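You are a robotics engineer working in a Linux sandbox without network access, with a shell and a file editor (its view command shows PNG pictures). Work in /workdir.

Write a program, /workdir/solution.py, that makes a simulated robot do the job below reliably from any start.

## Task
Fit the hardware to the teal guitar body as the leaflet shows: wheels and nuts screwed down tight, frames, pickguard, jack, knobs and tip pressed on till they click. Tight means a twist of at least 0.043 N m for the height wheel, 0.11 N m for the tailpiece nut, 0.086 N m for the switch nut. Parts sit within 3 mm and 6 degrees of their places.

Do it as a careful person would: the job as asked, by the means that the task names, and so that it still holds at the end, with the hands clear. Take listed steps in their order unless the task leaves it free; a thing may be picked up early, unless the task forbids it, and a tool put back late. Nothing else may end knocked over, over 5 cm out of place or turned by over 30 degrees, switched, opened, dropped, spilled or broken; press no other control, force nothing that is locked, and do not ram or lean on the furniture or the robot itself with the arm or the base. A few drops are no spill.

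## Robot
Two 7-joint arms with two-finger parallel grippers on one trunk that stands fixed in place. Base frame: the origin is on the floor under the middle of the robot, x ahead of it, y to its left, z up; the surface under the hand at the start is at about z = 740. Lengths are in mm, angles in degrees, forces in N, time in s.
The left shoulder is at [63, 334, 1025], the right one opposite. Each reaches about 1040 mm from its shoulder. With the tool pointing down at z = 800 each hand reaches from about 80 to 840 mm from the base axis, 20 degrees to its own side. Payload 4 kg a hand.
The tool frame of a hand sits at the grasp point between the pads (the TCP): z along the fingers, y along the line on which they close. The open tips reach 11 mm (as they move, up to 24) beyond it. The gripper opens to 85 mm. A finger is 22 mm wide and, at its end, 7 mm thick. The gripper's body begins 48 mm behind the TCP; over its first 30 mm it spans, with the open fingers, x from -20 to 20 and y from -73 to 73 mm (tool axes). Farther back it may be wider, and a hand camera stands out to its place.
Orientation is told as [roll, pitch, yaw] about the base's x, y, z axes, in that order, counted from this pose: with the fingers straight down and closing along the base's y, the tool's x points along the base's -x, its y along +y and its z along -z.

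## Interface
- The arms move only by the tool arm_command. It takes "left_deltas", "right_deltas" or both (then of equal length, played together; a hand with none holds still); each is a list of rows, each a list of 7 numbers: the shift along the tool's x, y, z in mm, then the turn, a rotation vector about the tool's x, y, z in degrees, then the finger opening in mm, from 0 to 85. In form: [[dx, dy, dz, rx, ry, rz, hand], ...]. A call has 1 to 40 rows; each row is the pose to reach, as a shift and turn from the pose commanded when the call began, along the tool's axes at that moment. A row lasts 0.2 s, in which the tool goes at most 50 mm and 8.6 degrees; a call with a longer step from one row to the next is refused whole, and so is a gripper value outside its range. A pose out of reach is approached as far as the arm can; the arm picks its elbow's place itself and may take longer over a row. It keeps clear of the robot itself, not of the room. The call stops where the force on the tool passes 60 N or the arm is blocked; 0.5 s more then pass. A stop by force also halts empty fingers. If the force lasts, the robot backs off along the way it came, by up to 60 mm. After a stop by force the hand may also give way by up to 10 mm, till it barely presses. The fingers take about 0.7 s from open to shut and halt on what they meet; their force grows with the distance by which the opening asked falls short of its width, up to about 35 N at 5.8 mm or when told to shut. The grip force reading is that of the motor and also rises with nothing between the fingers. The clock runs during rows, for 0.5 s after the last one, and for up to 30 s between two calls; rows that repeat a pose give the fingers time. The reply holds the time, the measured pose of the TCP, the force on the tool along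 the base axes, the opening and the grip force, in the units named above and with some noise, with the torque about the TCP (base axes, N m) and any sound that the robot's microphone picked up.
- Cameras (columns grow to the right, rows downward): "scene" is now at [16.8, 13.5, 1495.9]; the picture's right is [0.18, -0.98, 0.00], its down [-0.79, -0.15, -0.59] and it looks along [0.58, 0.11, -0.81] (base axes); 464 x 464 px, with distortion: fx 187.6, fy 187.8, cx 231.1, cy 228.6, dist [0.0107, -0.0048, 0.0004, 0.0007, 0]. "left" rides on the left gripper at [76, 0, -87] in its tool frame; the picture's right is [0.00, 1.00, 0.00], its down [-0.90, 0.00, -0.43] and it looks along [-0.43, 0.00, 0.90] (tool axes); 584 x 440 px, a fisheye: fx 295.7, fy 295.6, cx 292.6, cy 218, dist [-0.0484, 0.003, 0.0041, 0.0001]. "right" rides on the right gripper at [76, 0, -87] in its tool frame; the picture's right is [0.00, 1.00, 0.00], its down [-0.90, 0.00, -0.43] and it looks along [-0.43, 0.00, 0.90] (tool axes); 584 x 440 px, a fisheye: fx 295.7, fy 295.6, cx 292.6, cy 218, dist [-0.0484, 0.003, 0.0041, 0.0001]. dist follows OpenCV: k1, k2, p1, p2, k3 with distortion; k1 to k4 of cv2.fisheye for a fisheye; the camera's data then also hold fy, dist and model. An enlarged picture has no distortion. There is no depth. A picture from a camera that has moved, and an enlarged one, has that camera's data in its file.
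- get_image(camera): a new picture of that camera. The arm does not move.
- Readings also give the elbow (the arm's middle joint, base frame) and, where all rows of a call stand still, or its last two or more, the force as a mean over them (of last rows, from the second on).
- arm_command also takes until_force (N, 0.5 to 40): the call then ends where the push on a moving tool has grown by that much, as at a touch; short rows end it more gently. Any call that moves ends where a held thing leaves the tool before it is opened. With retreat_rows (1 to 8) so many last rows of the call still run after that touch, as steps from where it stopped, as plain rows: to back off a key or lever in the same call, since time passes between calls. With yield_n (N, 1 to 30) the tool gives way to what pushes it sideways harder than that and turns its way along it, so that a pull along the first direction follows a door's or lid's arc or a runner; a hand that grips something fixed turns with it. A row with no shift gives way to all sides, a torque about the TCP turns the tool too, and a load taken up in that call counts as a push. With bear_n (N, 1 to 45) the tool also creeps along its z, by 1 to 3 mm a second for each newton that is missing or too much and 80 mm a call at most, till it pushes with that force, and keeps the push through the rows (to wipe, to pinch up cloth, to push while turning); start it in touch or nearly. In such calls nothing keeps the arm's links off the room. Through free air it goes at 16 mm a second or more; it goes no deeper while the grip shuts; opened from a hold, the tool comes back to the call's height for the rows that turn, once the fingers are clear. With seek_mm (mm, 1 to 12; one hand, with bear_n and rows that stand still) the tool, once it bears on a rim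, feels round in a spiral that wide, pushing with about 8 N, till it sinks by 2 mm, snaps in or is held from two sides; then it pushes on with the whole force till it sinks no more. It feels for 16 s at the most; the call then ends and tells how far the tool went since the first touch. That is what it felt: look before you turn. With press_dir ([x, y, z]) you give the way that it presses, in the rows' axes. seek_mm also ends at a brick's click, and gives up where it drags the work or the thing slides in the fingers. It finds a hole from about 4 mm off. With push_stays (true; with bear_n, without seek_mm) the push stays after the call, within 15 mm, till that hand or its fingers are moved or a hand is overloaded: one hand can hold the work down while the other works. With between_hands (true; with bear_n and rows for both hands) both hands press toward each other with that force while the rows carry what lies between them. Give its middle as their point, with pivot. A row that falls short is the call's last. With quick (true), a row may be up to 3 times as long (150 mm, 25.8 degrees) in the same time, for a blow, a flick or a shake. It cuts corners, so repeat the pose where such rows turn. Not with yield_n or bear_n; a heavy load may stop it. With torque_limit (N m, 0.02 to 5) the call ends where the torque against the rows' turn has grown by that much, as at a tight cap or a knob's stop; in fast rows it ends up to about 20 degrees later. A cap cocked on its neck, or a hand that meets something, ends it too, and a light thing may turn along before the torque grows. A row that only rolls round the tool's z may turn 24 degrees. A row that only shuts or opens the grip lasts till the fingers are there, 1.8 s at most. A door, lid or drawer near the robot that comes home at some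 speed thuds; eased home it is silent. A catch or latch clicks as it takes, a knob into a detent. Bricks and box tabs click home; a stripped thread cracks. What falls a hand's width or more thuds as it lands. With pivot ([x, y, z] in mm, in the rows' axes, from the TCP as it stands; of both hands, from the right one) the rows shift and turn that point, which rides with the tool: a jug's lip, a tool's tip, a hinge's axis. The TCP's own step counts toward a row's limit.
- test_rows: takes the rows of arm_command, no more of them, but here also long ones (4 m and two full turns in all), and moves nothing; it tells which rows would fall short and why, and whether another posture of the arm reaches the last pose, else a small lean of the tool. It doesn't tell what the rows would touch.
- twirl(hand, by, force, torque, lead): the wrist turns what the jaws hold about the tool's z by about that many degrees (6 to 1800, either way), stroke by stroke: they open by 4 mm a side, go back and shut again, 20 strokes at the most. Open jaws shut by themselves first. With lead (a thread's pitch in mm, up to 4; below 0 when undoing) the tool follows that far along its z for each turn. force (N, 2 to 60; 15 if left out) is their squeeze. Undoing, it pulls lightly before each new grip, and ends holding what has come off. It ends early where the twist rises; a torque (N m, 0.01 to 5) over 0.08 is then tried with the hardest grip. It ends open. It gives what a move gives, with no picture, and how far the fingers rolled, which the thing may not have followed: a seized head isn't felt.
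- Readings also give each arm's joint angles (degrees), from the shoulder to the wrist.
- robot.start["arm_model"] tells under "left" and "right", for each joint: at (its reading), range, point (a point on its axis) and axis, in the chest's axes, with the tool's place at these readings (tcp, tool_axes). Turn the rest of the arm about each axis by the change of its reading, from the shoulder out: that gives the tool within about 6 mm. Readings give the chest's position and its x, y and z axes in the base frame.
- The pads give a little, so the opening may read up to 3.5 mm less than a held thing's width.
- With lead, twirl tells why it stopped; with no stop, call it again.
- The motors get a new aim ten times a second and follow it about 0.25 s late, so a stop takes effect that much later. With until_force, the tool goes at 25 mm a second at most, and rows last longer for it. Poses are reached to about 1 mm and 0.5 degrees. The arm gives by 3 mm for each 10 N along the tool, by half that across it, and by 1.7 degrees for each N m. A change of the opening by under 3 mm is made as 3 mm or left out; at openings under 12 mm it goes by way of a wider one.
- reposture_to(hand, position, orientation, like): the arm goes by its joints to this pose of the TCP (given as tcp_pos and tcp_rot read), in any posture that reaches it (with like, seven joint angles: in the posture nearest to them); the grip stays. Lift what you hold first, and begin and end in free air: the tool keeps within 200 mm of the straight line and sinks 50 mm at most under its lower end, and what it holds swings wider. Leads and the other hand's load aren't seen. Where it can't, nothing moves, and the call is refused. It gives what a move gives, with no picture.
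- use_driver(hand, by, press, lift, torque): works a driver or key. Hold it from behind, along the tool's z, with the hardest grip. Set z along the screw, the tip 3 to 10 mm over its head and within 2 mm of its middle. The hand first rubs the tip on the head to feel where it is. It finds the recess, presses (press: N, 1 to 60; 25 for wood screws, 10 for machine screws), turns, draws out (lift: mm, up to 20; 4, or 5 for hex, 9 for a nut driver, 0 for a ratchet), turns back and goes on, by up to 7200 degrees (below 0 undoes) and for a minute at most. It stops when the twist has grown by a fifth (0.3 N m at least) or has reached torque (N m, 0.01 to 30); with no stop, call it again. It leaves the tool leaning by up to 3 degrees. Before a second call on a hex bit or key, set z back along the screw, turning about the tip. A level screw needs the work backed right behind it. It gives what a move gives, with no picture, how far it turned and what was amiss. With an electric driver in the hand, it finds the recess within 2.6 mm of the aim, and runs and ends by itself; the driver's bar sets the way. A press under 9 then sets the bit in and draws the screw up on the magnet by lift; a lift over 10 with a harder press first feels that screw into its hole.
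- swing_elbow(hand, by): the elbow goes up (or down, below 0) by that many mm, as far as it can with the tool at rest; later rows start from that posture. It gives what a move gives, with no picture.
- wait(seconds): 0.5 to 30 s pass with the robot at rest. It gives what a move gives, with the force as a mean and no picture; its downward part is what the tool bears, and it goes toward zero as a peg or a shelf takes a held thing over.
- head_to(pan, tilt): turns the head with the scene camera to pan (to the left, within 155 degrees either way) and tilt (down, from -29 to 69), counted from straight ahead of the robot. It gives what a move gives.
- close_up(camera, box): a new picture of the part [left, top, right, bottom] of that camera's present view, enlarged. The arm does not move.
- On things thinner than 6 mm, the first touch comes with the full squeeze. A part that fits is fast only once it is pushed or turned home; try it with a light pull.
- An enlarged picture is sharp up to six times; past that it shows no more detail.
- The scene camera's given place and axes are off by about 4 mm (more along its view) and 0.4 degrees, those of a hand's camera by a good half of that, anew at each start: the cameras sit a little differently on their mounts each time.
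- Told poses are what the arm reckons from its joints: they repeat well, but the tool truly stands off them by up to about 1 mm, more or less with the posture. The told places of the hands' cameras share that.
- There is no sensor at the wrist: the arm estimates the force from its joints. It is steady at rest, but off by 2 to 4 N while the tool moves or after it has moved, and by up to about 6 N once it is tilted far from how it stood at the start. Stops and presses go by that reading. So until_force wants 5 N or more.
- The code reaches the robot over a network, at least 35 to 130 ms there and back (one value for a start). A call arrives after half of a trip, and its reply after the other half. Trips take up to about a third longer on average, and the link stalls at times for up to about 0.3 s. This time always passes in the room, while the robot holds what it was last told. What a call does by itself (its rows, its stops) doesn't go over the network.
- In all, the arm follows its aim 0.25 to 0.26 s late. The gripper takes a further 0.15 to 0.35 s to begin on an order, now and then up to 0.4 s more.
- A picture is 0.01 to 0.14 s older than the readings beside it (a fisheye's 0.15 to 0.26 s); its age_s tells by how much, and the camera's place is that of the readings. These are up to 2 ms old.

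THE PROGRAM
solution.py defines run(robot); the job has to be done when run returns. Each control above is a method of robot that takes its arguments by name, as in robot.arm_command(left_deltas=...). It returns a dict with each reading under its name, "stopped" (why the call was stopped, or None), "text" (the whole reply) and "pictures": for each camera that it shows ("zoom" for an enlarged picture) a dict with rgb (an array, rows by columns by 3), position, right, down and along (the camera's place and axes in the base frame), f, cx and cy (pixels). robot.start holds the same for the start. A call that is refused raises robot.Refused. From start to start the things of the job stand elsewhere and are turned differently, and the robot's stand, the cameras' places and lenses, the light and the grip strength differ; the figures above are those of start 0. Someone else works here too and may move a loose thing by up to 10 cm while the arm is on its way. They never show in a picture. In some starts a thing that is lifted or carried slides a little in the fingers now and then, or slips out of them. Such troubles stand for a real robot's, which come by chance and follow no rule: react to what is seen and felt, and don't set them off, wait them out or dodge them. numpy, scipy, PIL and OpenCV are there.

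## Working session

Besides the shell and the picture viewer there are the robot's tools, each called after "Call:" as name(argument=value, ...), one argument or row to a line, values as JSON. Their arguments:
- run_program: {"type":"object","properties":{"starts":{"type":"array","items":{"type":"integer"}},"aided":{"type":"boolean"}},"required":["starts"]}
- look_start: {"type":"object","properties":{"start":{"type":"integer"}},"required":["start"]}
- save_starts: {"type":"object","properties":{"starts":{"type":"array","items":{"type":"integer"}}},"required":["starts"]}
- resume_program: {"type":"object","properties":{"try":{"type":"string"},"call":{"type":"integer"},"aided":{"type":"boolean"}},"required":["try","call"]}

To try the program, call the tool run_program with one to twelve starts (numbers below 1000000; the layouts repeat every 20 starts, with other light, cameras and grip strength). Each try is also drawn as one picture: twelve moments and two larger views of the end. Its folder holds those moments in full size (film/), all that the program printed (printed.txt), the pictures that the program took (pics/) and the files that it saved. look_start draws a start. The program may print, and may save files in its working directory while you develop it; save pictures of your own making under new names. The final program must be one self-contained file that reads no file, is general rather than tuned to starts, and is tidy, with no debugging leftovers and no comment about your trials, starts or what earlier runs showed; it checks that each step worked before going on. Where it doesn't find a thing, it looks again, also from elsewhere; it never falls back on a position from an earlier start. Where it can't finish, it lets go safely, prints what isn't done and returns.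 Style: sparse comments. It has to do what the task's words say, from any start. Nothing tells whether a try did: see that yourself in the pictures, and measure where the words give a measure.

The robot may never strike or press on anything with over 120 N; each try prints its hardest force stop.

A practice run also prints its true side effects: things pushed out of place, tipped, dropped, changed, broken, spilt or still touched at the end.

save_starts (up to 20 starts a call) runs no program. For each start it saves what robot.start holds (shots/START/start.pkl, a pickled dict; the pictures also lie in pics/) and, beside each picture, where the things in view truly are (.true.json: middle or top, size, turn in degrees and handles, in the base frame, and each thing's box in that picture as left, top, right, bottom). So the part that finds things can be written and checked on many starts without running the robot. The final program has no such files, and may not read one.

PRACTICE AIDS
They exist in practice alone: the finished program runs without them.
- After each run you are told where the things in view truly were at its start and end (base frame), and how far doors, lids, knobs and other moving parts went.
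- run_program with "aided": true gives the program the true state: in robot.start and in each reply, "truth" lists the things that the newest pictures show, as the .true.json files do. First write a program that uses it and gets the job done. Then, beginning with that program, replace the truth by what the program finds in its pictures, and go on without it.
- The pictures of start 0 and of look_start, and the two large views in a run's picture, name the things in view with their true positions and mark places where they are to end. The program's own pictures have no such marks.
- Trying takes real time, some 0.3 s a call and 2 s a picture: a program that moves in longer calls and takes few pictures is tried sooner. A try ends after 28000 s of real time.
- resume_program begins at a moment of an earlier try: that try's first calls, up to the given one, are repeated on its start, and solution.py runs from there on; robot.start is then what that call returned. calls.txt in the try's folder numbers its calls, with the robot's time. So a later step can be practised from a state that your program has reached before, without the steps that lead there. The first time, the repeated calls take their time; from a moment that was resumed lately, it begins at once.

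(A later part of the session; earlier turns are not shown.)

```bash
cd /workdir/dev && cat p1_vision.py p2_models.py
```

```text
"""Fits the hardware to the teal guitar body, step by step as the leaflet shows."""
import functools
import itertools
import re

import cv2
import numpy as np
from scipy.spatial import ConvexHull
from scipy.spatial.transform import Rotation

# ---------------------------------------------------------------- geometry

FLIP = np.diag([-1.0, 1.0, -1.0])
UP = np.array([0.0, 0.0, 1.0])


def turn(vector):
    return Rotation.from_rotvec(vector, degrees=True).as_matrix()


def turn_of(matrix):
    return Rotation.from_matrix(matrix[:3, :3]).as_rotvec(degrees=True)


def pose(place=(0, 0, 0), yaw=0.0, axes=None):
    result = np.eye(4)
    result[:3, :3] = turn([0, 0, yaw]) if axes is None else axes
    result[:3, 3] = place
    return result


def inverse(frame):
    return pose(-frame[:3, :3].T @ frame[:3, 3], axes=frame[:3, :3].T)


def carry(frame, points):
    return np.asarray(points, float) @ frame[:3, :3].T + frame[:3, 3]


def raised(frame, by):
    return pose([0, 0, by]) @ frame


def swung(frame, angles):
    return [frame @ pose(yaw=angle) for angle in angles]


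def yaw_of(frame):
    return np.degrees(np.arctan2(frame[1, 0] - frame[0, 1], frame[0, 0] + frame[1, 1]))


def tilt_of(frame):
    return np.degrees(np.arccos(np.clip(frame[2, 2], -1, 1)))


def angle_between(a, b):
    return norm(turn_of(inverse(a) @ b))


def wrap(angle, period=360.0):
    return (angle + period / 2) % period - period / 2


def norm(vectors):
    return np.linalg.norm(vectors, axis=-1)


def unit(vectors):
    return vectors / (norm(vectors)[..., None] + 1e-12)


def heading(angle):
    return np.stack([np.cos(np.radians(angle)), np.sin(np.radians(angle))], -1)


def at_height(points, z):
    points = np.asarray(points, float)
    return np.concatenate([points, np.full_like(points[..., :1], z)], -1)


def circle(radius, at=(0, 0)):
    return radius * heading(np.arange(0, 360, 7.5)) + at


def oblong(length, width, radius=0.0, at=(0, 0)):
    corners = np.array([[1, 1], [-1, 1], [-1, -1], [1, -1]]) * [length / 2 - radius, width / 2 - radius]
    if not radius:
        return corners + at
    return np.vstack([c + radius * heading(90 * i + np.linspace(1, 89, 8)) for i, c in enumerate(corners)]) + at


def depth_in(outline, point):
    return cv2.pointPolygonTest(np.float32(outline), (float(point[0]), float(point[1])), True)


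def hull_of(points):
    return cv2.convexHull(np.float32(points[:, :2]))[:, 0].astype(float)


def grid(xs, ys):
    return np.array([(x, y) for x in xs for y in ys], float)


def spread(outline, gap):
    """Points along an outline and all over its inside."""
    inner = grid(*map(np.arange, outline.min(0), outline.max(0), (gap, gap)))
    sides = [np.linspace(a, b, int(norm(b - a) / gap) + 1, False) for a, b in zip(outline, np.roll(outline, -1, 0))]
    return np.vstack([*sides, inner[[depth_in(outline, point) > 0 for point in inner]]])


def cheapest_first(options):
    return sorted(options, key=lambda option: option[0])


def best_of(results):
    return max(results, key=lambda result: result[0])


def traced(loop, flat):
    """Points and tangents of a closed line, spread evenly along its flat image."""
    lengths = norm(np.roll(flat, -1, 0) - flat)
    ends = np.cumsum(lengths)
    count = int(np.clip(5 * np.sqrt(ends[-1]), 8, 160))
    along = (np.arange(count) + 0.5) * ends[-1] / count
    i = np.searchsorted(ends, along)
    sides = (np.roll(loop, -1, 0) - loop)[i]
    return loop[i] + sides * (1 - (ends[i] - along) / lengths[i])[:, None], unit(sides)


class Shape:
    """Edges to look for, round solids whose contours are edges too, and the convex blocks that hide edges."""

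    def __init__(self):
        self.points, self.tangents = np.zeros((0, 3)), np.zeros((0, 3))
        self.blocks, self.rounds = [], []

    def add(self, points, tangents):
        self.points = np.vstack([self.points, points])
        self.tangents = np.vstack([self.tangents, np.broadcast_to(tangents, np.shape(points))])
        return self

    def line(self, a, b, count):
        return self.add(np.linspace(a, b, count), unit(np.subtract(b, a)))

    def rim(self, outline, z):
        return self.add(*traced(at_height(outline, z), outline))

    def solid(self, corners):
        faces = np.unique(ConvexHull(corners).equations.round(5), axis=0)
        self.blocks.append((faces[:, :3], -faces[:, 3] - 0.1, corners))
        return self

    def block(self, outline, bottom, top):
        return self.solid(np.vstack([at_height(outline, bottom), at_height(outline, top)]))

    def slab(self, outline, bottom, top):
        return self.block(outline, bottom, top).rim(outline, bottom).rim(outline, top)

    def lathe(self, profile, rims=(), at=(0, 0)):
        """A round solid and its sharp rims, both given as (radius, height) pairs."""
        self.rounds.append(np.vstack([at_height(circle(radius, at), z) for radius, z in profile]))
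        for radius, z in rims:
            self.rim(circle(radius, at), z)
        return self.solid(self.rounds[-1][::3])

    def join(self, other, frame):
        axes, place = frame[:3, :3], frame[:3, 3]
        self.blocks += [(planes @ axes.T, limits + planes @ axes.T @ place, carry(frame, corners))
                        for planes, limits, corners in other.blocks]
        self.rounds += [carry(frame, corners) for corners in other.rounds]
        return self.add(carry(frame, other.points), other.tangents @ axes.T)

    def only(self, wanted):
        shape, keep = Shape(), np.array([wanted(point) for point in self.points], bool)
        shape.blocks, shape.rounds = self.blocks, [corners for corners in self.rounds if wanted(corners.mean(0))]
        return shape.add(self.points[keep], self.tangents[keep])

    def hides(self, points, eye):
        hidden = np.zeros(len(points), bool)
        rays = unit(eye - points)
        for planes, limits, corners in self.blocks:
            middle = corners.mean(0)
            near = np.flatnonzero(norm(np.cross(middle - points, rays)) < norm(corners - middle).max())
            rate = rays[near] @ planes.T
            crossing = (limits - points[near] @ planes.T) / np.where(abs(rate) < 1e-9, 1e-9, rate)
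            enter = np.where(rate <= -1e-9, crossing, 0).max(1, initial=0)
            leave = np.where(rate > -1e-9, crossing, np.inf).min(1, initial=np.inf)
            hidden[near] |= (enter < leave) & (enter < norm(eye - points[near]))
        return hidden

    def edges(self, eye):
        lines = [(self.points, self.tangents)]
        for corners in self.rounds:
            sight = corners.mean(0) - eye
            flat = np.float32(unit(corners - eye) @ np.linalg.svd(sight[None])[2][1:].T * norm(sight))
            loop = cv2.convexHull(flat, returnPoints=False)[:, 0]
            lines.append(traced(corners[loop], flat[loop]))
        points, tangents = map(np.vstack, zip(*lines))
        seen = ~self.hides(points, eye)
        return points[seen], tangents[seen]

    def corners(self):
        return np.vstack([corners for _, _, corners in self.blocks])

    def skin(self):
        tops = [corners[corners[:, 2] == corners[:, 2].max()] for _, _, corners in self.blocks]
        return np.vstack([self.corners(), *(at_height(spread(top[:, :2], 5), top[0, 2]) for top in tops)])


# ---------------------------------------------------------------- pictures

def project(picture, camera, points):
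    local = carry(inverse(camera), points)
    if picture.get("model") == "fisheye":
        off = norm(local[..., :2]) + 1e-9
        angle = np.arctan2(off, local[..., 2])
        bent = angle * np.polyval([*picture["dist"][::-1], 1], angle ** 2)
        flat = local[..., :2] * (bent / off)[..., None]
    else:
        flat = local[..., :2] / np.maximum(local[..., 2:], 1e-3)
    return flat * [picture["f"], picture.get("fy", picture["f"])] + [picture["cx"], picture["cy"]]


def told_camera(picture):
    return pose(picture["position"], axes=np.array([picture[k] for k in ("right", "down", "along")]).T)


def patch(middle, half):
    return at_height(oblong(*np.broadcast_to(half, 2) * 2, 0, middle[:2]), middle[2])


def enlarge(robot, name, lens, camera, points):
    size = np.array(lens["rgb"].shape[1::-1])
    spots = project(lens, camera, points).clip(0, size)
    half = min(max(np.ptp(spots, axis=0).max() / 2, 44), size[1] / 2)
    middle = np.clip((spots.min(0) + spots.max(0)) / 2, half, size - half)
    box = [int(edge) for edge in (*(middle - half), *(middle + half))]
    return robot.close_up(camera=name, box=box)["pictures"]["zoom"]


class Plan:
    """A picture redrawn on a level plane: rows run along x, columns along y."""

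    def __init__(self, picture, camera, middle, half, grain, blockers=()):
        self.eye, self.z, self.grain, self.blockers = camera[:3, 3], middle[2], float(grain), list(blockers)
        self.origin = np.subtract(middle[:2], half)
        rows, columns = (np.broadcast_to(half, 2) * 2 / grain).astype(int)
        rgb = picture["rgb"]
        shrink = norm(np.diff(project(picture, camera, [middle, np.add(middle, [0, grain, 0])]), axis=0))[0]
        if shrink > 1.3:
            rgb = cv2.GaussianBlur(rgb, (0, 0), min(0.4 * shrink, 5))
        cells = np.moveaxis(np.mgrid[:rows, :columns], 0, -1)
        source = project(picture, camera, self.spot(cells)).clip(-9, 9999).astype(np.float32)
        self.rgb = cv2.remap(rgb, source, None, cv2.INTER_LINEAR, borderMode=cv2.BORDER_REPLICATE)
        self.valid = ((source > 2) & (source < np.array(rgb.shape[1::-1]) - 3)).all(-1)
        level = np.log(self.rgb.astype(np.float32) + 14)
        mix = np.float32([[0.33, 0.34, 0.33], [1.2, -1.2, 0], [0, 1.0, -1.0]])
        self.tone = cv2.GaussianBlur(cv2.transform(level, mix), (0, 0), 0.9)
        self.slopes = [cv2.Sobel(self.tone, -1, *order, scale=0.125) for order in ((0, 1), (1, 0))]
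        self.maps = {}

    def spot(self, cells, z=None):
        points = at_height(self.origin + np.asarray(cells) * self.grain, self.z)
        return points if z is None else self.eye + (points - self.eye) * (z - self.eye[2]) / (self.z - self.eye[2])

    def cell(self, points):
        rays = points - self.eye
        return (self.eye[:2] + rays[..., :2] * (self.z - self.eye[2]) / rays[..., 2:] - self.origin) / self.grain

    def sample(self, image, cells):
        return cv2.remap(image, np.float32(cells[..., ::-1]), None, cv2.INTER_LINEAR)

    def shows(self, points):
        cells = self.cell(points).round().astype(int)
        seen = ((cells >= 2) & (cells < np.array(self.valid.shape) - 2)).all(1)
        seen[seen] = self.valid[tuple(cells[seen].T)]
        for shape, frame in self.blockers:
            back = inverse(frame)
            seen &= ~shape.hides(carry(back, points), carry(back, self.eye))
        return seen

    def edges(self, shape, frame):
        points, tangents = shape.edges(carry(inverse(frame), self.eye))
        seen = self.shows(carry(frame, points))
        return points[seen], tangents[seen]

    def normals(self, frame, points, tangents):
        cells = self.cell(carry(frame, points))
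        return cells, unit(self.cell(carry(frame, points + 0.1 * tangents)) - cells) @ [[0, -1], [1, 0]]

    def edge_maps(self, stride, pad):
        if (stride, pad) not in self.maps:
            a, b = self.slopes
            aa, ab, bb = (cv2.blur((p * q).sum(-1), (3, 3)) for p, q in ((a, a), (a, b), (b, b)))
            across = [np.sqrt(abs(c * c * aa + 2 * c * s * ab + s * s * bb))
                      for c, s in np.float32(heading(np.arange(8) * 22.5))]
            floor = 1.5 * np.median(across[0][self.valid]) if self.valid.any() else 0
            kernel = np.ones((stride | 1, stride | 1), np.uint8)
            sharp = [np.maximum(across[k] - 0.7 * across[k - 4] - floor, 0) * self.valid for k in range(8)]
            self.maps[stride, pad] = np.array([np.pad(cv2.dilate(e / (e + 0.025), kernel), pad) for e in sharp])
        return self.maps[stride, pad]

    def scan(self, shape, frames, reach, step):
        """The (score, frame) pairs that match best among the frames, each shifted level by up to reach."""
        stride = max(1, round(step / self.grain))
        count = int(np.ceil(reach / self.grain / stride))
        pad = count * stride
        maps = self.edge_maps(stride, pad)
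        totals, heights = np.zeros((len(frames), 2 * count + 1, 2 * count + 1), np.float32), np.full(len(frames), self.z)
        for n, frame in enumerate(frames):
            points, tangents = self.edges(shape, frame)
            if len(points) >= 12:
                cells, normals = self.normals(frame, points, tangents)
                ways = np.round(np.arctan2(normals[:, 1], normals[:, 0]) * 8 / np.pi).astype(int) % 8
                for way, (i, j) in zip(ways.tolist(), cells.round().astype(int).tolist()):
                    totals[n] += maps[way, i:i + 2 * pad + 1:stride, j:j + 2 * pad + 1:stride]
                totals[n] /= len(points) + 3
                heights[n] = carry(frame, points)[:, 2].mean()
        best, found = totals.max(0), []
        peaks = np.argwhere(best >= cv2.dilate(best, np.ones((7, 7), np.uint8)))
        for i, j in peaks[np.argsort(-best[tuple(peaks.T)])[:3]]:
            n = totals[:, i, j].argmax()
            scale = stride * self.grain * (self.eye[2] - heights[n]) / (self.eye[2] - self.z)
            found.append((float(best[i, j]), pose([(i - count) * scale, (j - count) * scale, 0]) @ frames[n]))
        return found

    def nearest_edges(self, cells, normals, span):
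        span = max(span / self.grain, 2.0)
        offsets = np.arange(-np.ceil(span) - 1, np.ceil(span) + 1.1, 0.5)
        across = 0
        for aside in (-1.5, 0, 1.5):
            line = (cells + aside * normals[:, ::-1] * [1, -1])[:, None] + offsets[:, None] * normals[:, None]
            across = across + sum(self.sample(self.slopes[k], line) * normals[:, k, None, None] for k in (0, 1)) / 3
        strength = norm(across)
        before, here, after = strength[:, :-2], strength[:, 1:-1], strength[:, 2:]
        clear = here ** 2 / (here ** 2 + 0.02 ** 2)
        merit = clear * here ** 0.3 * (here > before) * (here >= after) * np.exp(-(offsets[1:-1] / span) ** 2)
        pick = (np.arange(len(cells)), merit.argmax(1))
        bend = np.minimum(before[pick] - 2 * here[pick] + after[pick], -1e-9)
        found = offsets[1:-1][pick[1]] + np.clip(0.25 * (before[pick] - after[pick]) / bend, -0.5, 0.5)
        return found * self.grain, clear[pick] * (merit[pick] > 0)


def fit(sights, frame, slack, spans=(1.5, 1.0, 0.6, 0.4, 0.3), about=(0, 0, 0), prior=None):
    """Moves the frame till the edges of each (plan, shape) lie on the picture's; gives (frame, support)."""
    pivot, unpivot = pose(about), pose(-np.array(about, float))
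    prior = frame if prior is None else prior
    stiffness = np.diag(1 / np.maximum(slack, 1e-4) ** 2)
    edges = [(plan, *plan.edges(shape, frame)) for plan, shape in sights]
    edges = [edge for edge in edges if len(edge[1])]
< truncated lines 351-370 >
...rayed)
        frame = frame @ pivot @ pose(change[:3], axes=turn(change[3:])) @ unpivot
    return frame, float(np.mean(weights * (abs(gaps - rows @ change) < 2 * scale)))


# ---------------------------------------------------------------- the kit
# A part's frame sits at the middle of its foot, x along its length. The body's frame sits on its
# top face between the bridge posts, y toward the tail. A hand's frame has z up and the camera behind.

TABLE = 740.0
BODY_HEIGHT = 47.0
OUTLINE = np.array([
    (-114, 169), (-134, 153), (-143, 139), (-151, 117), (-154, 91), (-154, 53), (-150, 22), (-125, -57),
    (-124, -89), (-127, -155), (-125, -174), (-120, -188), (-112, -198), (-105, -200), (-69, -190),
    (-49, -190), (-42, -196), (-37, -208), (-30, -215), (28, -216), (43, -207), (63, -207), (102, -227),
    (114, -226), (126, -211), (131, -188), (127, -137), (116, -81), (116, -54), (122, -27), (148, 43),
    (152, 74), (148, 113), (137, 139), (126, 153), (106, 168), (75, 181), (52, 185), (20, 187),
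    (-54, 185), (-89, 179)], float)
GUARD_OUTLINE = np.array([(59.7, 11.7), (48.4, 25.1), (20.1, 28.1), (-36.2, 21.6), (-57.4, 10.4), (-64.2, -7),
                          (-60, -26.8), (61.7, -26.8)])
POSTS = [(-37, 0), (37, 0)]
STUDS = [(-41, 50), (41, 50)]
SHAFTS = [(-103, 9.5 + 44 * k) for k in range(4)]
CAVITIES = [(0, -50), (0, -136)]
GUARD_PINS = [(-78, -67), (-78, -142)]
JACK_HOLE = (75, 128)
SWITCH = (88, -147)
HOLLOWS = [*(oblong(69, 37, 0, at) for at in CAVITIES), oblong(56, 50, 0, (0, -193)), circle(7, JACK_HOLE)]
MAT = oblong(350, 468, 0, (0, -16))
LEAFLET_BASE = oblong(193, 420, 0, (96.5, 0))
LEAFLET_SLOPE = pose([0, 0, 8], axes=turn([0, -60, 0]))
GAPE = 12.0  # how much wider than a part the fingers open
APPROACH = 75.0  # a hand stops this far short of a part to look at it
STEEPEST = 57  # the most that a hand leans
DETOUR = 16.0  # the cost of having to set a part down and take it anew


def body_shape():
    shape = Shape().rim(circle(7.15, JACK_HOLE), 0)
    for spots, radius, foot, bevel, crown in (
            (POSTS, 6, 0, 1.35, (5.5, 2)), (POSTS, 2, 2, 23.5, (1, 25)),
            (STUDS, 8, 0, 2.35, (7.5, 3)), (STUDS, 4, 3, 17.5, (3, 19)),
            (GUARD_PINS, 6, 0, 5.5, (5.6, 6)), (GUARD_PINS, 2, 6, 10, (1, 11)),
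            ([SWITCH], 6, 0, 8.8, (5.1, 10)), ([SWITCH], 2, 10, 23, (1, 24)), (SHAFTS, 3, 0, 13, (2, 14))):
        for at in spots:
            shape.lathe([(radius, foot), (radius, bevel), crown], [crown], at)
    for at in CAVITIES:
        shape.rim(oblong(69.1, 37.1, 0, at), 0)
    for side in (-28, 28):
        shape.line([side, -170, 0], [side, -208, 0], 14)
    return shape.line([-25, -168, 0], [25, -168, 0], 18)


def leaflet_shape():
    sheet = Shape().rim(oblong(297, 420, 0, (148.5, 0)), 0)
    for x in (93.5, 180, 266):
        sheet.line([x, -195, 0], [x, 195, 0], 30)
    for y in (-99, 0, 99):
        sheet.line([10, y, 0], [262, y, 0], 24)
    return Shape().join(sheet, LEAFLET_SLOPE)


def tailpiece_shape():
    shape = Shape().slab(oblong(103.6, 19.8, 9.9), 0, 4.8).block(oblong(58, 17.5, 2), 4.8, 14.5)
    for x in (-41, 41):
        shape.rim(circle(4.4, (x, 0)), 4.9)
    return shape.rim(oblong(58.6, 17.6, 2), 14)


def bridge_shape():
    shape = Shape().slab(oblong(88, 14.6, 7.3), 0, 9.7)
    for x in (-37, 37):
        shape.rim(circle(2.5, (x, 0)), 9.9)
    for k in range(6):
        saddle = oblong(8.2, 2.4, 0, ((k - 2.5) * 10.3, 0))
        shape.block(saddle, 9.7, 13.5).rim(saddle, 13.5)
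    return shape


def pickup_shape():
    shape = Shape().slab(oblong(65.6, 35.4, 3), 0, 1.5)
    for y in (-9, 9):
        coil = oblong(68, 17.6, 8.8, (0, y))
        shape.block(coil, 1.5, 25).rim(coil, 24.9)
        for k in range(6):
            shape.rim(circle(2.2, ((k - 2.5) * 10.2, y)), 25.3)
    return shape


def frame_shape():
    shape = Shape()
    for z in (0.1, 7.6):
        shape.rim(oblong(89, 46.1, 2.8), z).rim(oblong(69.6, 37.3), z)
    for side in (-1, 1):
        shape.block(oblong(85, 4.2, 0, (0, side * 20.8)), 0, 7.6).block(oblong(9.6, 42, 0, (side * 39.6, 0)), 0, 7.6)
    return shape


def holed(outline, thickness, radius, holes):
    shape = Shape().slab(outline, 0, thickness)
    for x in holes:
        shape.rim(circle(radius, (x, 0)), thickness)
    return shape


def washer(radius, bore, foot, top, bevel):
    crown = (radius - bevel, top)
    return [(radius, foot + bevel / 2), (radius, top - bevel), crown], [crown, (bore, top)]


def cap(radius, bore, shoulder, crown, rims):
    profile = [(radius - 0.5, 0), (radius, 0.5), (radius, shoulder), crown]
    return Shape().lathe(profile, [(bore, 0), *rims])


def jack_shape():
    shape = Shape().lathe([(6.8, 0), (6.8, 11)], [(6.8, 0)])
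    shape.lathe([(12.3, 11), (12.3, 12.4), (11.7, 13)], [(12.3, 11), (11.7, 13)])
    return shape.lathe(*washer(8, 3.7, 13, 21.9, 0.6)).rim(circle(3.1), 21.9)


def tip_depth(opening):
    return 24.1 - 57 * (1 - np.sqrt(1 - ((opening - 12) / 114) ** 2))


def gripper_shape(opening):
    shape, tip = Shape(), -tip_depth(opening)
    for side in (-1, 1):
        pad, seam, back = (side * (opening / 2 + out) for out in (0, 1.55, 6.6))
        shape.line([-11, seam, tip + 3.3], [-11, back - side, tip + 3.3], 16)
        shape.line([-11, seam, tip + 37.2], [-11, back - side, tip + 37.2], 8)
        shape.line([-11, back, tip + 5], [-11, back, tip + 35], 16)
        shape.line([-11, seam, tip + 5], [-11, seam, tip + 35], 16)
        shape.line([10.9, pad, tip + 5], [10.9, pad, tip + 25], 12)
        shape.line([-7, pad, tip], [7, pad, tip], 10)
        shape.block(oblong(22, 7, 0, (0, pad + side * 3.5)), tip, tip + 38)
        shape.block(oblong(16, 15, 0, (0, pad + side * 7.5)), tip + 6, tip + 38)
        shape.block(oblong(40, 30, 0, (0, pad + side * 15)), tip + 36, 50)
    return shape.block(oblong(36, 140), 52, 80)


def hand_boxes(shut, wide):
    """The room that a hand needs as it shuts: spans along x and |y|, and the lowest z."""
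    tip, inner, outer = -tip_depth(shut), shut / 2, wide / 2
    return [(-11, 11, inner, outer + 7, tip), (-8, 8, inner, outer + 15, tip + 6), (-20, 20, 0, outer + 32, tip + 36),
            (-20, 20, 0, 73, 40), (-48, 48, 0, 48, 70), (-105, 0, 0, 28, 60)]


def clearance(frame, boxes, points):
    x, y, z = carry(inverse(frame), points).T
    return min(np.max([x0 - x, x - x1, y0 - abs(y), abs(y) - y1, z0 - z], 0).min(initial=99)
               for x0, x1, y0, y1, z0 in boxes)


def lowest(frame, boxes):
    return carry(frame, [(x, y, z0) for x0, x1, _, y1, z0 in boxes for x in (x0, x1) for y in (-y1, y1)])[:, 2].min()


def pinches(holds, grip, ledge, roll_cost):
    """Yields (cost, hand frame, width) for grips from above; a round thing, taken from any side, needs no roll."""
    spins, rolls = ((0, 180), range(-9, 10, 3)) if roll_cost else (range(0, 360, 15), [0])
    for (along, yaw, width, cost), spin, pitch, roll in itertools.product(holds, spins, range(-39, 40, 3), rolls):
        droop = np.sin(np.radians([abs(pitch), abs(roll)])) @ [11, width / 2 + 7]
        tips = pose([along, 0, max(grip, ledge + droop)], yaw + spin)
        hand = tips @ pose(axes=turn([roll, 0, 0]) @ turn([0, pitch, 0])) @ pose(UP * tip_depth(width))
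        yield cost + abs(pitch) + abs(roll) * roll_cost, hand, width


class Kind:
    def __init__(self, name, shape, width, height, grip, period=0, holds=(), ledge=1.0, stand=0.0, tilts=(),
                 thumbs=0, tint=None, match=0.57):
        self.name, self.shape, self.width, self.height = name, shape, width, height
        self.grip = grip  # height of the fingertips over its foot
        self.period = period  # the turn after which it looks the same, 0 if round
        self.holds = holds or [(0, 0, width, 0)]  # place along it, turn of the hand, width, cost
        self.ledge = ledge  # the fingertips' corners stay this far over the ground
        self.stand = stand  # height of the stand that it comes on
        self.tilts = (0, *tilts)  # turns about its x at which it comes to rest
        self.thumbs = thumbs  # the opening of the fingers that press it
        self.tint = tint or (lambda light, red, yellow: True)
        self.match = match  # the least score of its edges in a close look
        self.skin = shape.skin()
        self.radius = max(norm(self.skin[:, :2]).max(), height / 2)
        self.grain = max(0.1, (self.radius + 12) / 260)
        self.hull = hull_of(self.skin)
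        self.outline = shape.only(lambda point: not period or depth_in(self.hull, point) < 2)
        self.rests = [pose(stand * UP)] * bool(stand) + [self.rest(tilt) for tilt in self.tilts]

    def rest(self, tilt):
        """Its frame when it lies on the ground at a tilt, its middle over the origin."""
        frame = pose(axes=turn([tilt, 0, 0])) @ pose(-UP * self.height / 2)
        return raised(frame, -carry(frame, self.skin)[:, 2].min())

    def turns(self, spot, rest, gap):
        """Its frames at a rest on a spot, turned all round in steps that move its rim by gap."""
        period = 360 if abs(rest[2, 2]) < 0.9 else self.period or 1
        return [frame @ rest for frame in swung(spot, wrap(np.arange(0, period, np.degrees(gap / self.radius)), period))]

    @functools.cache
    def grasps(self, stand):
        """Ways to hold it when it stands upright, as (cost, hand frame, width), the cheapest first."""
        return cheapest_first(pinches(self.holds, self.grip, self.ledge - stand, self.period and (3 if stand else 25)))

    @functools.cache
    def rescues(self, tilt):
        """Ways to hold it when it lies toppled: the cheap ones can set it down at a lesser tilt, the others shift it."""
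        rest, goal = self.rest(tilt), min(other for other in self.tilts if other >= tilt - 90)
        width, length, _ = np.ptp(carry(rest, self.skin), axis=0)
        found = [(cost, inverse(rest) @ hand, span)
                 for cost, hand, span in pinches([(0, 0, length, DETOUR + 3), (0, 90, width, DETOUR)], 2, 1, 3)]
        waist = self.skin[self.skin[:, 0] > width / 2 - 1]
        waist, boxes = np.insert(spread(hull_of(waist[:, 1:]), 1.5), 0, 0, 1), hand_boxes(width, width + GAPE)
        shifts = np.insert(grid(range(-12, 13), np.arange(-12, 16, 0.5)), 1, 0, 1)
        for spin, pitch in itertools.product((-90, 90), np.arange(tilt - goal - STEEPEST, STEEPEST + 1, 3)):
            tips = pose(UP * self.height / 2, axes=turn([pitch - tilt, 0, 0]) @ turn([0, 0, spin]))
            hand = tips @ pose(UP * tip_depth(width))
            x, _, z = (carry(inverse(tips), waist) - shifts[:, None]).T
            cover = np.minimum(11 - abs(x), z).clip(0, 3).mean(0) / 3
            for frame, least in ((rest @ hand, 0.8), (self.rest(goal) @ hand, -1)):
                cover *= min(lowest(frame, boxes) - least, lowest(frame, boxes[2:]) - 5) + shifts @ frame[2, :3] > 0
            best = np.argmax(cover - norm(shifts) / 100)
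            if cover[best] > 0.15:
                cost = max(pitch, tilt - goal - pitch) / 30 + 5 * (1 - cover[best])
                found += [(cost, pose(yaw=yaw) @ hand @ pose(shifts[best]), width)
                          for yaw in (range(0, 360, self.period or 30) if tilt == 180 else [0])]
        return cheapest_first(found)


class Site:
    """Where a part goes. Its foot passes the height entry, slides on to caught and ends at seat."""

    def __init__(self, kind, at, entry, caught, seat, yaw=0, clicks=False, pitch=0.0, twist=0.0, squeeze=0.0):
        self.kind, self.at, self.yaw = kind, at, yaw
        self.entry, self.caught, self.seat = entry, caught, seat
        self.clicks, self.pitch, self.twist, self.squeeze = clicks, pitch, twist, squeeze

    def frame(self, height):
        return pose([*self.at, height], self.yaw)


BODY_SKIN = np.vstack([at_height(spread(OUTLINE, 8), 0), body_shape().skin()])
LEAFLET_SKIN = np.array([(x, y, min(10 + 1.74 * x, 268)) for x, y in spread(LEAFLET_BASE, 12)])
LEAFLET_BULK = Shape().solid(np.vstack([LEAFLET_SKIN, at_height(LEAFLET_BASE, 0)]) * 1.07 - [7, 0, 0])


def chrome(light, red, yellow):
    return yellow < 0.55


def gold(light, red, yellow):
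    return yellow > 0.55


def amber(light, red, yellow):
    return red > 0.52 and yellow > 0.6


TAILPIECE = Kind("tailpiece", tailpiece_shape(), 20, 16, 1.5, period=180, match=0.53,
                 holds=[(0, 0, 20, 0), (-16, 0, 20, 10), (16, 0, 20, 10)])
BRIDGE = Kind("bridge", bridge_shape(), 15, 14, 2, period=180,
              holds=[(0, 0, 15, 0), (-20, 0, 15, 10), (20, 0, 15, 10)])
PICKUP = Kind("pickup", pickup_shape(), 36, 25.5, 15, period=180, tilts=(90, 180),
              holds=[(0, 0, 36, 0), (0, 90, 68, 6)])
FRAME = Kind("pickup frame", frame_shape(), 46, 8, 2, period=180, thumbs=39,
             holds=[(0, 0, 46, 0), (-39.7, 90, 10, 6), (39.7, 90, 10, 6), (-25, 0, 46, 10), (25, 0, 46, 10)])
PLATE = Kind("control plate", holed(oblong(166.4, 32.3, 16.15), 2.2, 3.3, (-66, -22, 22, 66)), 32, 2, -2, period=180,
             ledge=-0.5, stand=12, holds=[(0, 0, 32, 0), (-44, 0, 32, 10), (44, 0, 32, 10)])
GUARD = Kind("pickguard", holed(GUARD_OUTLINE, 2.8, 2.3, (-37.5, 37.5)), 54, 3, -3, period=360,
             ledge=-0.5, stand=12, thumbs=12, holds=[(10, 0, 55, 0), (-20, 0, 51, 10), (32, 0, 55, 10)])
RING = Kind("switch ring", holed(circle(16.85), 2, 6.45, [0]), 33, 2, -2, ledge=-0.5, stand=12)
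WHEEL = Kind("height wheel", Shape().lathe(*washer(8.75, 2.3, 0, 7.9, 0.35)), 17, 8, 1.5)
NUT = Kind("tailpiece nut", cap(8.85, 4.3, 10.6, (7.1, 13.2), [(7.1, 13.2)] * 2), 18, 14, 3, tilts=(90, 180),
           tint=chrome, match=0.5)
KNOB = Kind("knob", cap(9.4, 3.3, 15.8, (7.1, 18.3), [(8.9, 0)]), 19, 19, 4, tilts=(90, 180), tint=gold)
SWITCH_NUT = Kind("switch nut", Shape().lathe(*washer(9.75, 6.2, 0, 7.9, 0.35)), 19, 8, 1.5, tint=chrome, match=0.54)
TIP = Kind("switch tip", cap(5.5, 2.3, 14.5, (4.05, 17.3), [(5, 0), (4.05, 17.3)]), 11, 18, 5, tilts=(90, 180),
           tint=amber)
JACK = Kind("jack", jack_shape(), 16, 22, 15, ledge=13.3, tilts=(63.5, 116, 180), tint=chrome, match=0.5)

STEPS = [
    Site(TAILPIECE, (0, 50), 19, 3, 3),
    *(Site(WHEEL, at, 25, 4.2, 2, pitch=0.7, twist=0.043, squeeze=4) for at in POSTS),
    Site(BRIDGE, (0, 0), 25, 10, 10),
    *(Site(NUT, at, 19, 16.5, 8.5, pitch=1.25, twist=0.11, squeeze=8) for at in STUDS),
    Site(PICKUP, CAVITIES[0], 0, -12, -12),
    Site(PICKUP, CAVITIES[1], 0, -12, -12),
    Site(GUARD, np.mean(GUARD_PINS, 0), 11, 7.5, 6, yaw=90, clicks=True),
    *(Site(FRAME, at, 13.5, 1.6, 0, clicks=True) for at in CAVITIES),
    Site(JACK, JACK_HOLE, 0, -5, -11, clicks=True),
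    Site(PLATE, np.mean(SHAFTS, 0), 15, 3, 0, yaw=90),
    *(Site(KNOB, at, 15, 4.2, 3, clicks=True) for at in SHAFTS),
    Site(RING, SWITCH, 24, 3, 0),
    Site(SWITCH_NUT, SWITCH, 24, 7.8, 2, pitch=1.0, twist=0.086, squeeze=8),
    Site(TIP, SWITCH, 24, 19.6, 15.5, clicks=True),
]
KINDS = list(dict.fromkeys(site.kind for site in STEPS))
```

```bash
cd /workdir/dev && sed -n 345,374p p1_vision.py; cat p3_arm.py p4_bench.py
```

```text
    """Moves the frame till the edges of each (plan, shape) lie on the picture's; gives (frame, support)."""
    pivot, unpivot = pose(about), pose(-np.array(about, float))
    prior = frame if prior is None else prior
    stiffness = np.diag(1 / np.maximum(slack, 1e-4) ** 2)
    edges = [(plan, *plan.edges(shape, frame)) for plan, shape in sights]
    edges = [edge for edge in edges if len(edge[1])]
    if sum(len(edge[1]) for edge in edges) < 10:
        return frame, 0.0
    for span in spans:
        rows, gaps, weights = [], [], []
        for plan, points, tangents in edges:
            cells, normals = plan.normals(frame, points, tangents)
            gap, weight = plan.nearest_edges(cells, normals, span)
            rate = np.stack([((plan.cell(carry(frame, points + 0.1 * axis)) - cells) * normals).sum(1)
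                             for axis in np.eye(3)], 1) * 10 * plan.grain
            rows.append(np.hstack([rate, np.radians(np.cross(points - about, rate))]))
            gaps.append(gap)
            weights.append(weight)
        rows, gaps, weights = np.vstack(rows), np.concatenate(gaps), np.concatenate(weights)
        strayed = unpivot @ inverse(prior) @ frame @ pivot
        strayed = np.r_[strayed[:3, 3], turn_of(strayed)]
        change = np.zeros(6)
        scale = max(0.4 * span, 0.6 * edges[0][0].grain)
        for _ in range(5):
            trust = weights / (1 + ((gaps - rows @ change) / scale) ** 2) ** 2 / 0.4 ** 2
            change = np.linalg.solve(rows.T * trust @ rows + stiffness, rows.T @ (trust * gaps) - stiffness @ strayed)
        frame = frame @ pivot @ pose(change[:3], axes=turn(change[3:])) @ unpivot
    return frame, float(np.mean(weights * (abs(gaps - rows @ change) < 2 * scale)))


# ---------------------------------------------------------------- the arms

class Setback(Exception):
    """A step did not go as planned."""


def attitude(yaw, lean=(0, 0)):
    """A hand's axes, its fingers leaning from the vertical toward the level vector lean (degrees)."""
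    return turn([lean[1], -lean[0], 0]) @ turn([0, 0, yaw])


def lean_of(frame):
    vector = turn_of(frame[:3, :3] @ turn([0, 0, -yaw_of(frame)]))
    return np.array([-vector[1], vector[0]])


def between(start, goal, step=40.0, angle=7.0):
    shift, spin = goal[:3, 3] - start[:3, 3], turn_of(inverse(start) @ goal)
    count = int(max(norm(shift) / step, norm(spin) / angle)) + 1
    return [pose(start[:3, 3] + shift * k / count, axes=start[:3, :3] @ turn(spin * k / count))
            for k in range(1, count + 1)]


def around(points, place, radius):
    return points[norm(points[:, :2] - place[:2]) < radius]


class Arm:
    UPPER_ARM, FOREARM, WRIST = 421.0, 314.0, 310.0
    HOME_JOINTS = [-60, 18, 0, 88, 0, 74, -90]

    def __init__(self, robot, side, heard):
        self.robot, self.side, self.sign = robot, side, 1 if side == "left" else -1
        joints = robot.start["arm_model"][side]["point"]
        self.shoulder = np.add(robot.start["chest position"], [*joints[0][:2], joints[1][2]])
        self.home = pose(self.shoulder + [200, self.sign * 350, 0], self.sign * -30)
        self.opening, self.heard, self.settled = 85.0, heard, True
        self.load, self.span = None, 0.0  # the held part, placed in the hand's frame, and its width
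        self.lost = None
        self.note(robot.start)
        self.track()
        self.lens = robot.start["pictures"][side]
        self.mount = inverse(self.frame) @ told_camera(self.lens)

    def note(self, reply):
        read = {key[len(self.side) + 1:]: value for key, value in reply.items() if key.startswith(self.side + "_")}
        self.frame = pose(read["tcp_pos"], axes=Rotation.from_euler("xyz", read["tcp_rot"], degrees=True).as_matrix())
        self.width, self.joints = read["gripper_width"], read["joint angles"]
        self.force, self.moment = np.array(read["wrist_force"]), np.array(read["moment"])
        for line in reply["text"].splitlines():
            if line.startswith("heard"):
                self.heard += re.findall("snap|click|pop|crack|thud", line)
        return reply

    def track(self, goal=None):
        """Estimates the commanded pose, from which rows count and about which the hand scatters."""
        if goal is not None and goal is self.aim:
            return
        miss = None if goal is None else inverse(goal) @ self.frame
        if miss is None or norm(miss[:3, 3]) > 3 or norm(turn_of(miss)) > 1.2:
            self.aim, self.doubt = self.frame, np.ones(2)
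        else:
            self.doubt += [self.doubt[1] * (norm(goal[:3, 3] - self.aim[:3, 3]) / 115) ** 2 + 0.02, 0.02]
            self.doubt /= self.doubt + 1
            self.aim = goal @ pose(self.doubt[0] * miss[:3, 3], axes=turn(self.doubt[1] * turn_of(miss)))

    def send(self, frames, opening=None, touching=False, **options):
        openings = np.broadcast_to(self.opening if opening is None else np.clip(opening, 0, 85), len(frames))
        steps = [inverse(self.aim) @ frame for frame in frames]
        rows = np.array([[*FLIP @ step[:3, 3], *FLIP @ turn_of(step), gap] for step, gap in zip(steps, openings)])
        reply = self.note(self.robot.arm_command(**{self.side + "_deltas": rows.tolist()}, **options))
        self.opening, self.settled = openings[-1], False
        if touching or norm(self.force) > 6:
            self.aim = frames[-1]
        self.track(None if reply["stopped"] else frames[-1])
        if self.load and (self.width < 3 or "left the tool" in str(reply["stopped"])):
            self.lost, self.load = Part(self.load.kind, self.frame @ self.load.frame), None
            raise Setback(f"the {self.lost.kind.name} slipped from the fingers")
        return reply["stopped"]

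    def follow(self, frames, opening=None):
        while frames:
            turned = np.cumsum(list(map(angle_between, [self.aim] + frames, frames)))
            count = min(37, np.searchsorted(turned, 160))
            stopped = self.send(between(self.aim, frames[0], 48, 8.4)[:-1] + frames[:count], opening)
            if stopped or norm(self.frame[:3, 3] - frames[count - 1][:3, 3]) > 12:
                raise Setback(f"the {self.side} arm fell short: {stopped or 'out of reach'}")
            frames = frames[count:]

    def move(self, goal, opening=None, step=40.0):
        self.follow(between(self.aim, goal, step) + [goal], opening)

    def feel(self, goal, force, step):
        """Moves toward the goal till it touches something; tells whether it did."""
        frames = between(self.aim, goal, step)
        return any(self.send(frames[n:n + 40], until_force=force) for n in range(0, len(frames), 40))

    def fingers(self, opening):
        self.send([self.aim] * 2, opening)

    def settle(self):
        if not self.settled:
            self.note(self.robot.wait(seconds=0.5))
            self.settled = True

    def tangled(self):
        return self.joints[1] < -8 or self.joints[5] < 10 or max(abs(self.joints[2]), abs(self.joints[4])) > 110

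    def untangle(self):
        self.note(self.robot.reposture_to(hand=self.side, position=self.home[:3, 3].tolist(),
                                          orientation=[0, 0, float(yaw_of(self.home))], like=self.HOME_JOINTS))
        self.track()

    def twist(self, place):
        """The torque about the upright through a place; its error holds still only while the arm does."""
        return (self.moment + np.cross(self.frame[:3, 3] - place, self.force) / 1000)[2]

    def boxes(self, opening):
        boxes = hand_boxes(0, max(opening, self.width))
        if self.load:
            skin = self.load.skin()
            boxes.append((skin[:, 0].min(), skin[:, 0].max(), 0, abs(skin[:, 1]).max(), skin[:, 2].min()))
        return boxes

    def polar(self, frame):
        """Bearing and distance from the shoulder, height, the wrist's roll (0 to 360) and the lean."""
        out = frame[:2, 3] - self.shoulder[:2]
        bearing = np.degrees(np.arctan2(out[1], out[0]))
        return np.array([bearing, norm(out), frame[2, 3], (yaw_of(frame) - bearing) % 360, *lean_of(frame)])

    def outward(self, place):
        return unit(np.asarray(place[:2]) - self.shoulder[:2])

    def strain(self, frame):
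        return abs(self.polar(frame)[3] - 180)

    def effort(self, frame):
        return (self.strain(frame) / 100) ** 3 + abs(self.polar(frame)[3] - self.polar(self.aim)[3]) / 120

    def stretch(self, frame):
        return norm(carry(frame, [0, 0, self.WRIST]) - self.shoulder)

    def reaches(self, frame):
        """Whether the arm gets there with its elbow up and its wrist well within its ranges."""
        wrist = carry(frame, [0, 0, self.WRIST]) - self.shoulder
        stretch, bearing = norm(wrist), np.degrees(np.arctan2(wrist[1], wrist[0]))
        if not 265 < stretch < 722 or self.sign * bearing < -60 or self.strain(frame) > 150:
            return False
        slope = np.arcsin(wrist[2] / stretch) - np.arccos(
            (stretch ** 2 + self.FOREARM ** 2 - self.UPPER_ARM ** 2) / (2 * stretch * self.FOREARM))
        forearm, above = (np.r_[np.cos(angle) * heading(bearing), np.sin(angle)] @ frame[:3, :3]
                          for angle in (slope, slope + np.pi / 2))
        bend, roll = np.degrees([np.arccos(-forearm[2]), np.arctan2(forearm[1], -forearm[0])])
        return 22 < bend < 113 and above[2] > -0.15 * norm(forearm[:2]) and abs(roll) < 160

    def works_at(self, frame):
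        return all(map(self.reaches, (frame, raised(frame, APPROACH), frame @ pose(APPROACH * UP))))

    def route(self, start, goal, step):
        """An arc round the shoulder, on which the wrist does not roll through its stop."""
        first, last = self.polar(start), self.polar(goal)
        by_joint = 180 - self.sign * self.joints[6]
        if self.strain(start) > 150:
            first[3] = by_joint + wrap(first[3] - by_joint)
        change = last - first
        length = norm([np.radians(change[0]) * max(first[1], last[1]), change[1], change[2]])
        count = int(max(length / step, np.hypot(change[0] + change[3], norm(change[4:])) / 7.8)) + 1
        return [pose([*(self.shoulder[:2] + distance * heading(bearing)), z], axes=attitude(bearing + roll, lean))
                for bearing, distance, z, roll, *lean in np.linspace(first, last, count + 1)[1:]]

    def picture(self, points=None):
        self.settle()
        if points is None:
            return self.robot.get_image(camera=self.side)["pictures"][self.side]
        return enlarge(self.robot, self.side, self.lens, self.frame @ self.mount, points)

    def look(self, middle, half, grain, zoom=True, blockers=()):
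        picture = self.picture(patch(middle, half) if zoom else None)
        return Plan(picture, self.frame @ self.mount, middle, half, grain,
                    [(gripper_shape(self.width), self.frame), *blockers])

    def calibrate(self):
        """Finds how the camera sits on the hand from where it sees the open fingers."""
        fingers, sights = gripper_shape(85.3), []
        for y in (-52, 52):
            middle = np.array([10.0, y, -10])
            picture = self.picture(carry(self.frame, patch(middle, (30, 26))))
            sights.append((Plan(picture, self.mount, middle, 36, 0.12), fingers))
        guesses = [plan.scan(fingers, [pose([0, 0, z]) for z in (-4, 0, 4)], 12, 0.5)[0][1] for plan, _ in sights]
        found, support = max((fit(sights, guess, [5, 5, 5, 0.15, 0.15, 0.15], (2.5, 1.5, 1, 0.6, 0.4, 0.3, 0.3),
                                  prior=pose()) for guess in guesses + [pose()]), key=lambda result: result[1])
        if support > 0.6:
            self.mount = inverse(found) @ self.mount
        return support > 0.6



# ---------------------------------------------------------------- the bench

class Part:
    def __init__(self, kind, frame):
        self.kind, self.frame, self.paleness = kind, frame, 0.0
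        self.ready = True  # whether it is held well enough to be put in its place
        self.tried = []  # hand frames by which it could not be taken

    def middle(self):
        return carry(self.frame, [0, 0, self.kind.height / 2])

    def tilt(self):
        return min(self.kind.tilts, key=lambda tilt: abs(tilt - tilt_of(self.frame)))

    def skin(self):
        return carry(self.frame, self.kind.skin)

    def tone(self, plan):
        """Its lightness against the surroundings, its redness and its yellowness."""
        points = carry(self.frame, 0.8 * at_height(circle(self.kind.width / 2), self.kind.height))
        light, red, yellow = np.median(plan.sample(plan.tone, plan.cell(points)[None])[0], 0)
        return light - np.percentile(plan.tone[[0, -1], :, 0], 70), red, yellow

    def covers(self, point):
        return depth_in(hull_of(self.skin()), point) > -5


def depth_on(frame, outline, place):
    return depth_in(outline, carry(inverse(frame), [*place[:2], frame[2, 3]]))


class Bench:
    """What has been seen so far, and the room that it leaves."""

    def __init__(self):
        self.body = self.mat = self.leaflet = None
        self.loose, self.stands, self.ground = [], [], []
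        self.fitted, self.placed = [], None  # in the body's frame; the placed part is not fastened yet
        self.upset = set()  # kinds that may no longer lie the way they came

    def mounted(self):
        return self.fitted + [self.placed] * bool(self.placed)

    def shape(self):
        shape = body_shape()
        for part in self.mounted():
            shape.join(part.kind.shape, part.frame)
        return shape

    def floor(self, place):
        if depth_on(self.body, OUTLINE, place) > 0:
            return TABLE + BODY_HEIGHT
        return TABLE + 3 * (depth_on(self.mat, MAT, place) > 0)

    def stand(self, part):
        return part.kind.stand * (part.frame[2, 3] > self.floor(part.middle()) + 6)

    def add(self, part):
        self.loose.append(part)
        self.ground.append(part.skin())
        if self.stand(part):
            self.stands.append(part.skin() * [1, 1, 0] + [0, 0, part.frame[2, 3] + 4])

    def taken(self, point):
        parts = self.loose + [Part(part.kind, self.body @ part.frame) for part in self.mounted() if not part.kind.stand]
        return any(part.covers(point) for part in parts)

    def screens(self, point, eye):
        point, eye = carry(inverse(self.leaflet), [point, eye])
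        return LEAFLET_BULK.hides(point[None], eye)[0]

    def obstacles(self, without=None):
        if self.leaflet is None:
            return np.zeros((0, 3))
        on_body = np.vstack([BODY_SKIN, *(part.skin() for part in self.mounted())])
        stands = [stand for stand in self.stands if not (without and without.covers(stand.mean(0)))]
        return np.vstack([carry(self.body, on_body), carry(self.leaflet, LEAFLET_SKIN), *stands,
                          *(part.skin() for part in self.loose if part is not without)])

    def free_spots(self, radius):
        """Level places with room for a part, within the stretch of table that is known to bear things."""
        known, obstacles = hull_of(np.vstack([carry(self.mat, at_height(MAT, 0)), *self.ground])), self.obstacles()
        for place in grid(*map(np.arange, known.min(0), known.max(0), (12, 12))):
            floor = self.floor(place)
            level = min(depth_in(known, place) + 8, abs(depth_on(self.mat, MAT, place)),
                        abs(depth_on(self.body, OUTLINE, place)),
                        *(-depth_on(self.body, hollow, place) for hollow in HOLLOWS))
            if level > radius + 8 and not (around(obstacles, place, radius + 15)[:, 2] > floor + 1.5).any():
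                yield np.array([*place, floor])

    def way(self, arm, goal, opening):
        """Frames that lead a hand to the goal, clear of everything; a part is carried low."""
        boxes, obstacles = arm.boxes(opening), self.obstacles()
        room, step = (14, 30) if arm.load else (25, 45)
        ends = (arm.aim, goal)
        options = []
        for margin, pull in itertools.product((room, 3), (None, 0, 70, 140)):
            if options and pull is None:
                break
            stops = list(ends)
            if pull is not None:
                distance = max(330, min(arm.polar(end)[1] for end in ends) - pull)
                stops[1:1] = [pose([*arm.outward(end[:3, 3]) * (distance - arm.polar(end)[1]), 0]) @ end for end in ends]
            level = [arm.aim] + [frame for a, b in zip(stops, stops[1:]) for frame in arm.route(a, b, step)]
            heights = []
            for frame in level:
                nearby = around(obstacles, frame[:3, 3], 260)
                lift = TABLE + 30 - lowest(frame, boxes)
                frame = raised(frame, lift if arm.load else max(lift, 0))
                gap = min(margin, *(norm(frame[:2, 3] - end[:2, 3]) / 6 for end in ends))
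                while clearance(raised(frame, gap - margin), boxes, nearby) < gap:
                    frame = raised(frame, 6)
                heights.append(frame[2, 3])
            heights = np.array([max(heights[max(0, n - 1):n + 2]) for n in range(len(level))])
            heights = np.minimum(np.maximum.accumulate(heights), np.maximum.accumulate(heights[::-1])[::-1])
            frames = [arm.aim]
            for frame in [raised(frame, z - frame[2, 3]) for frame, z in zip(level, heights)] + [goal]:
                frames += between(frames[-1], frame, step + 3, 8.2)
            if all(arm.stretch(frame) < max(728, arm.stretch(arm.aim) + 1) for frame in frames):
                options.append((len(frames) + heights.max() / 10, frames[1:]))
                if heights.max() < max(TABLE + 150, arm.aim[2, 3] + 1, goal[2, 3] + 1):
                    break
        if not options:
            raise Setback(f"the {arm.side} arm has no free way")
        return cheapest_first(options)[0][1]

    def vantage(self, arm, middle, height):
        """The (cost, hand frame) from which the arm's camera looks down on a place best."""
        options, obstacles = [(np.inf, None)], around(self.obstacles(), middle, 500)
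        for lean in (0, 8, 16, 24, 32, -8, -16):
            for yaw in range(0, 360, 15):
                axes = attitude(yaw_of(self.body) + yaw, arm.outward(middle) * lean)
                sight = axes @ unit(np.array([0.2, 0, -1]))
                hand = pose(middle + sight * height / sight[2] - axes @ arm.mount[:3, 3], axes=axes)
                if arm.reaches(hand) and clearance(hand, arm.boxes(85), obstacles) > 35:
                    turning = abs(arm.polar(hand)[3] - arm.polar(arm.frame)[3])
                    slant = np.degrees(np.arccos(-sight[2]))
                    options.append((slant + 0.3 * abs(wrap(yaw, 180)) + 0.3 * abs(lean) + 0.03 * turning, hand))
        return cheapest_first(options)[0]

    def standing(self, place, without=None):
        """The obstacles that stand higher than the floor around a place."""
        obstacles = around(self.obstacles(without), place, 300)
        return obstacles[obstacles[:, 2] > self.floor(place) + 1.5]

    def settings(self, arm, load, width, frames, drop=0):
        """Those of the frames at which the arm can set its load down, the easiest first."""
        obstacles, floor = self.standing(frames[0][:3, 3]), self.floor(frames[0][:3, 3])
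        boxes, options = hand_boxes(width, width + 7), []
        for frame in frames:
            hand = frame @ inverse(load.frame)
            if tilt_of(hand) < STEEPEST + 3 and arm.works_at(hand):
                room = clearance(hand, boxes, obstacles)
                if room > 0.5 and lowest(hand, boxes) > floor - 2.5 - drop:
                    options.append((arm.effort(hand) + max(0, 5 - room), frame))
        return [frame for _, frame in cheapest_first(options)]

    def seatings(self, arm, load, width, site):
        yaws = np.arange(0, 360, site.kind.period or 15) + (0 if site.kind.period else yaw_of(load.frame))
        return self.settings(arm, load, width, swung(self.body @ site.frame(site.caught), yaws))

    def marks(self, site):
        """The edges on the body that a site's part has to meet."""
        hull = carry(site.frame(0), at_height(site.kind.hull, 0))[:, :2]
        return self.shape().only(lambda point: depth_in(hull, point) > -3)

    def peek(self, arm, hand, site):
        """A frame near the given one, from which neither the load nor the fingers hide the site."""
        marks = carry(self.body, self.marks(site).points)
        screen = gripper_shape(arm.width).join(arm.load.kind.shape, arm.load.frame)
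        options, obstacles = [], around(self.obstacles(), hand[:3, 3], 260)
        for shift in grid((0, 15, 30, 50), (0, -25, 25, -50, 50)):
            frame = pose(turn([0, 0, yaw_of(hand)]) @ [*shift, 0]) @ hand
            if not shift.any() or arm.reaches(frame) and clearance(frame, arm.boxes(0), obstacles) > 6:
                points = carry(inverse(frame), marks)
                seen = ~screen.hides(points, arm.mount[:3, 3]) & (project(arm.lens, arm.mount, points)[:, 1] > 5)
                options.append((seen.mean() - norm(shift) / 200, frame))
        return best_of(options)[1]

    def grasp(self, arm, part, site):
        """The (cost, hand frame in the part's frame, width) by which the arm best takes a part for a site."""
        kind, tilt = part.kind, part.tilt()
        obstacles, floor = self.standing(part.middle(), part), self.floor(part.middle())
        best = (np.inf, None, 0)
        for cost, hold, width in kind.rescues(tilt) if tilt else kind.grasps(self.stand(part)):
            hand = part.frame @ hold
            if cost >= best[0]:
                break
            if not arm.works_at(hand):
                continue
            boxes = hand_boxes(width, width + GAPE)
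            room = min(clearance(hand, boxes, obstacles), lowest(hand, boxes[2:]) - floor)
            cost += arm.effort(hand) + 3 * max(0, 5 - room)
            cost += 4 * sum(angle_between(hand, other) < 40 for other in part.tried)
            if room > 1 and cost < best[0]:
                cost += 0 if tilt or self.seatings(arm, Part(kind, inverse(hold)), width, site) else DETOUR
                best = cheapest_first([best, (cost, hold, width)])[0]
        return best
```

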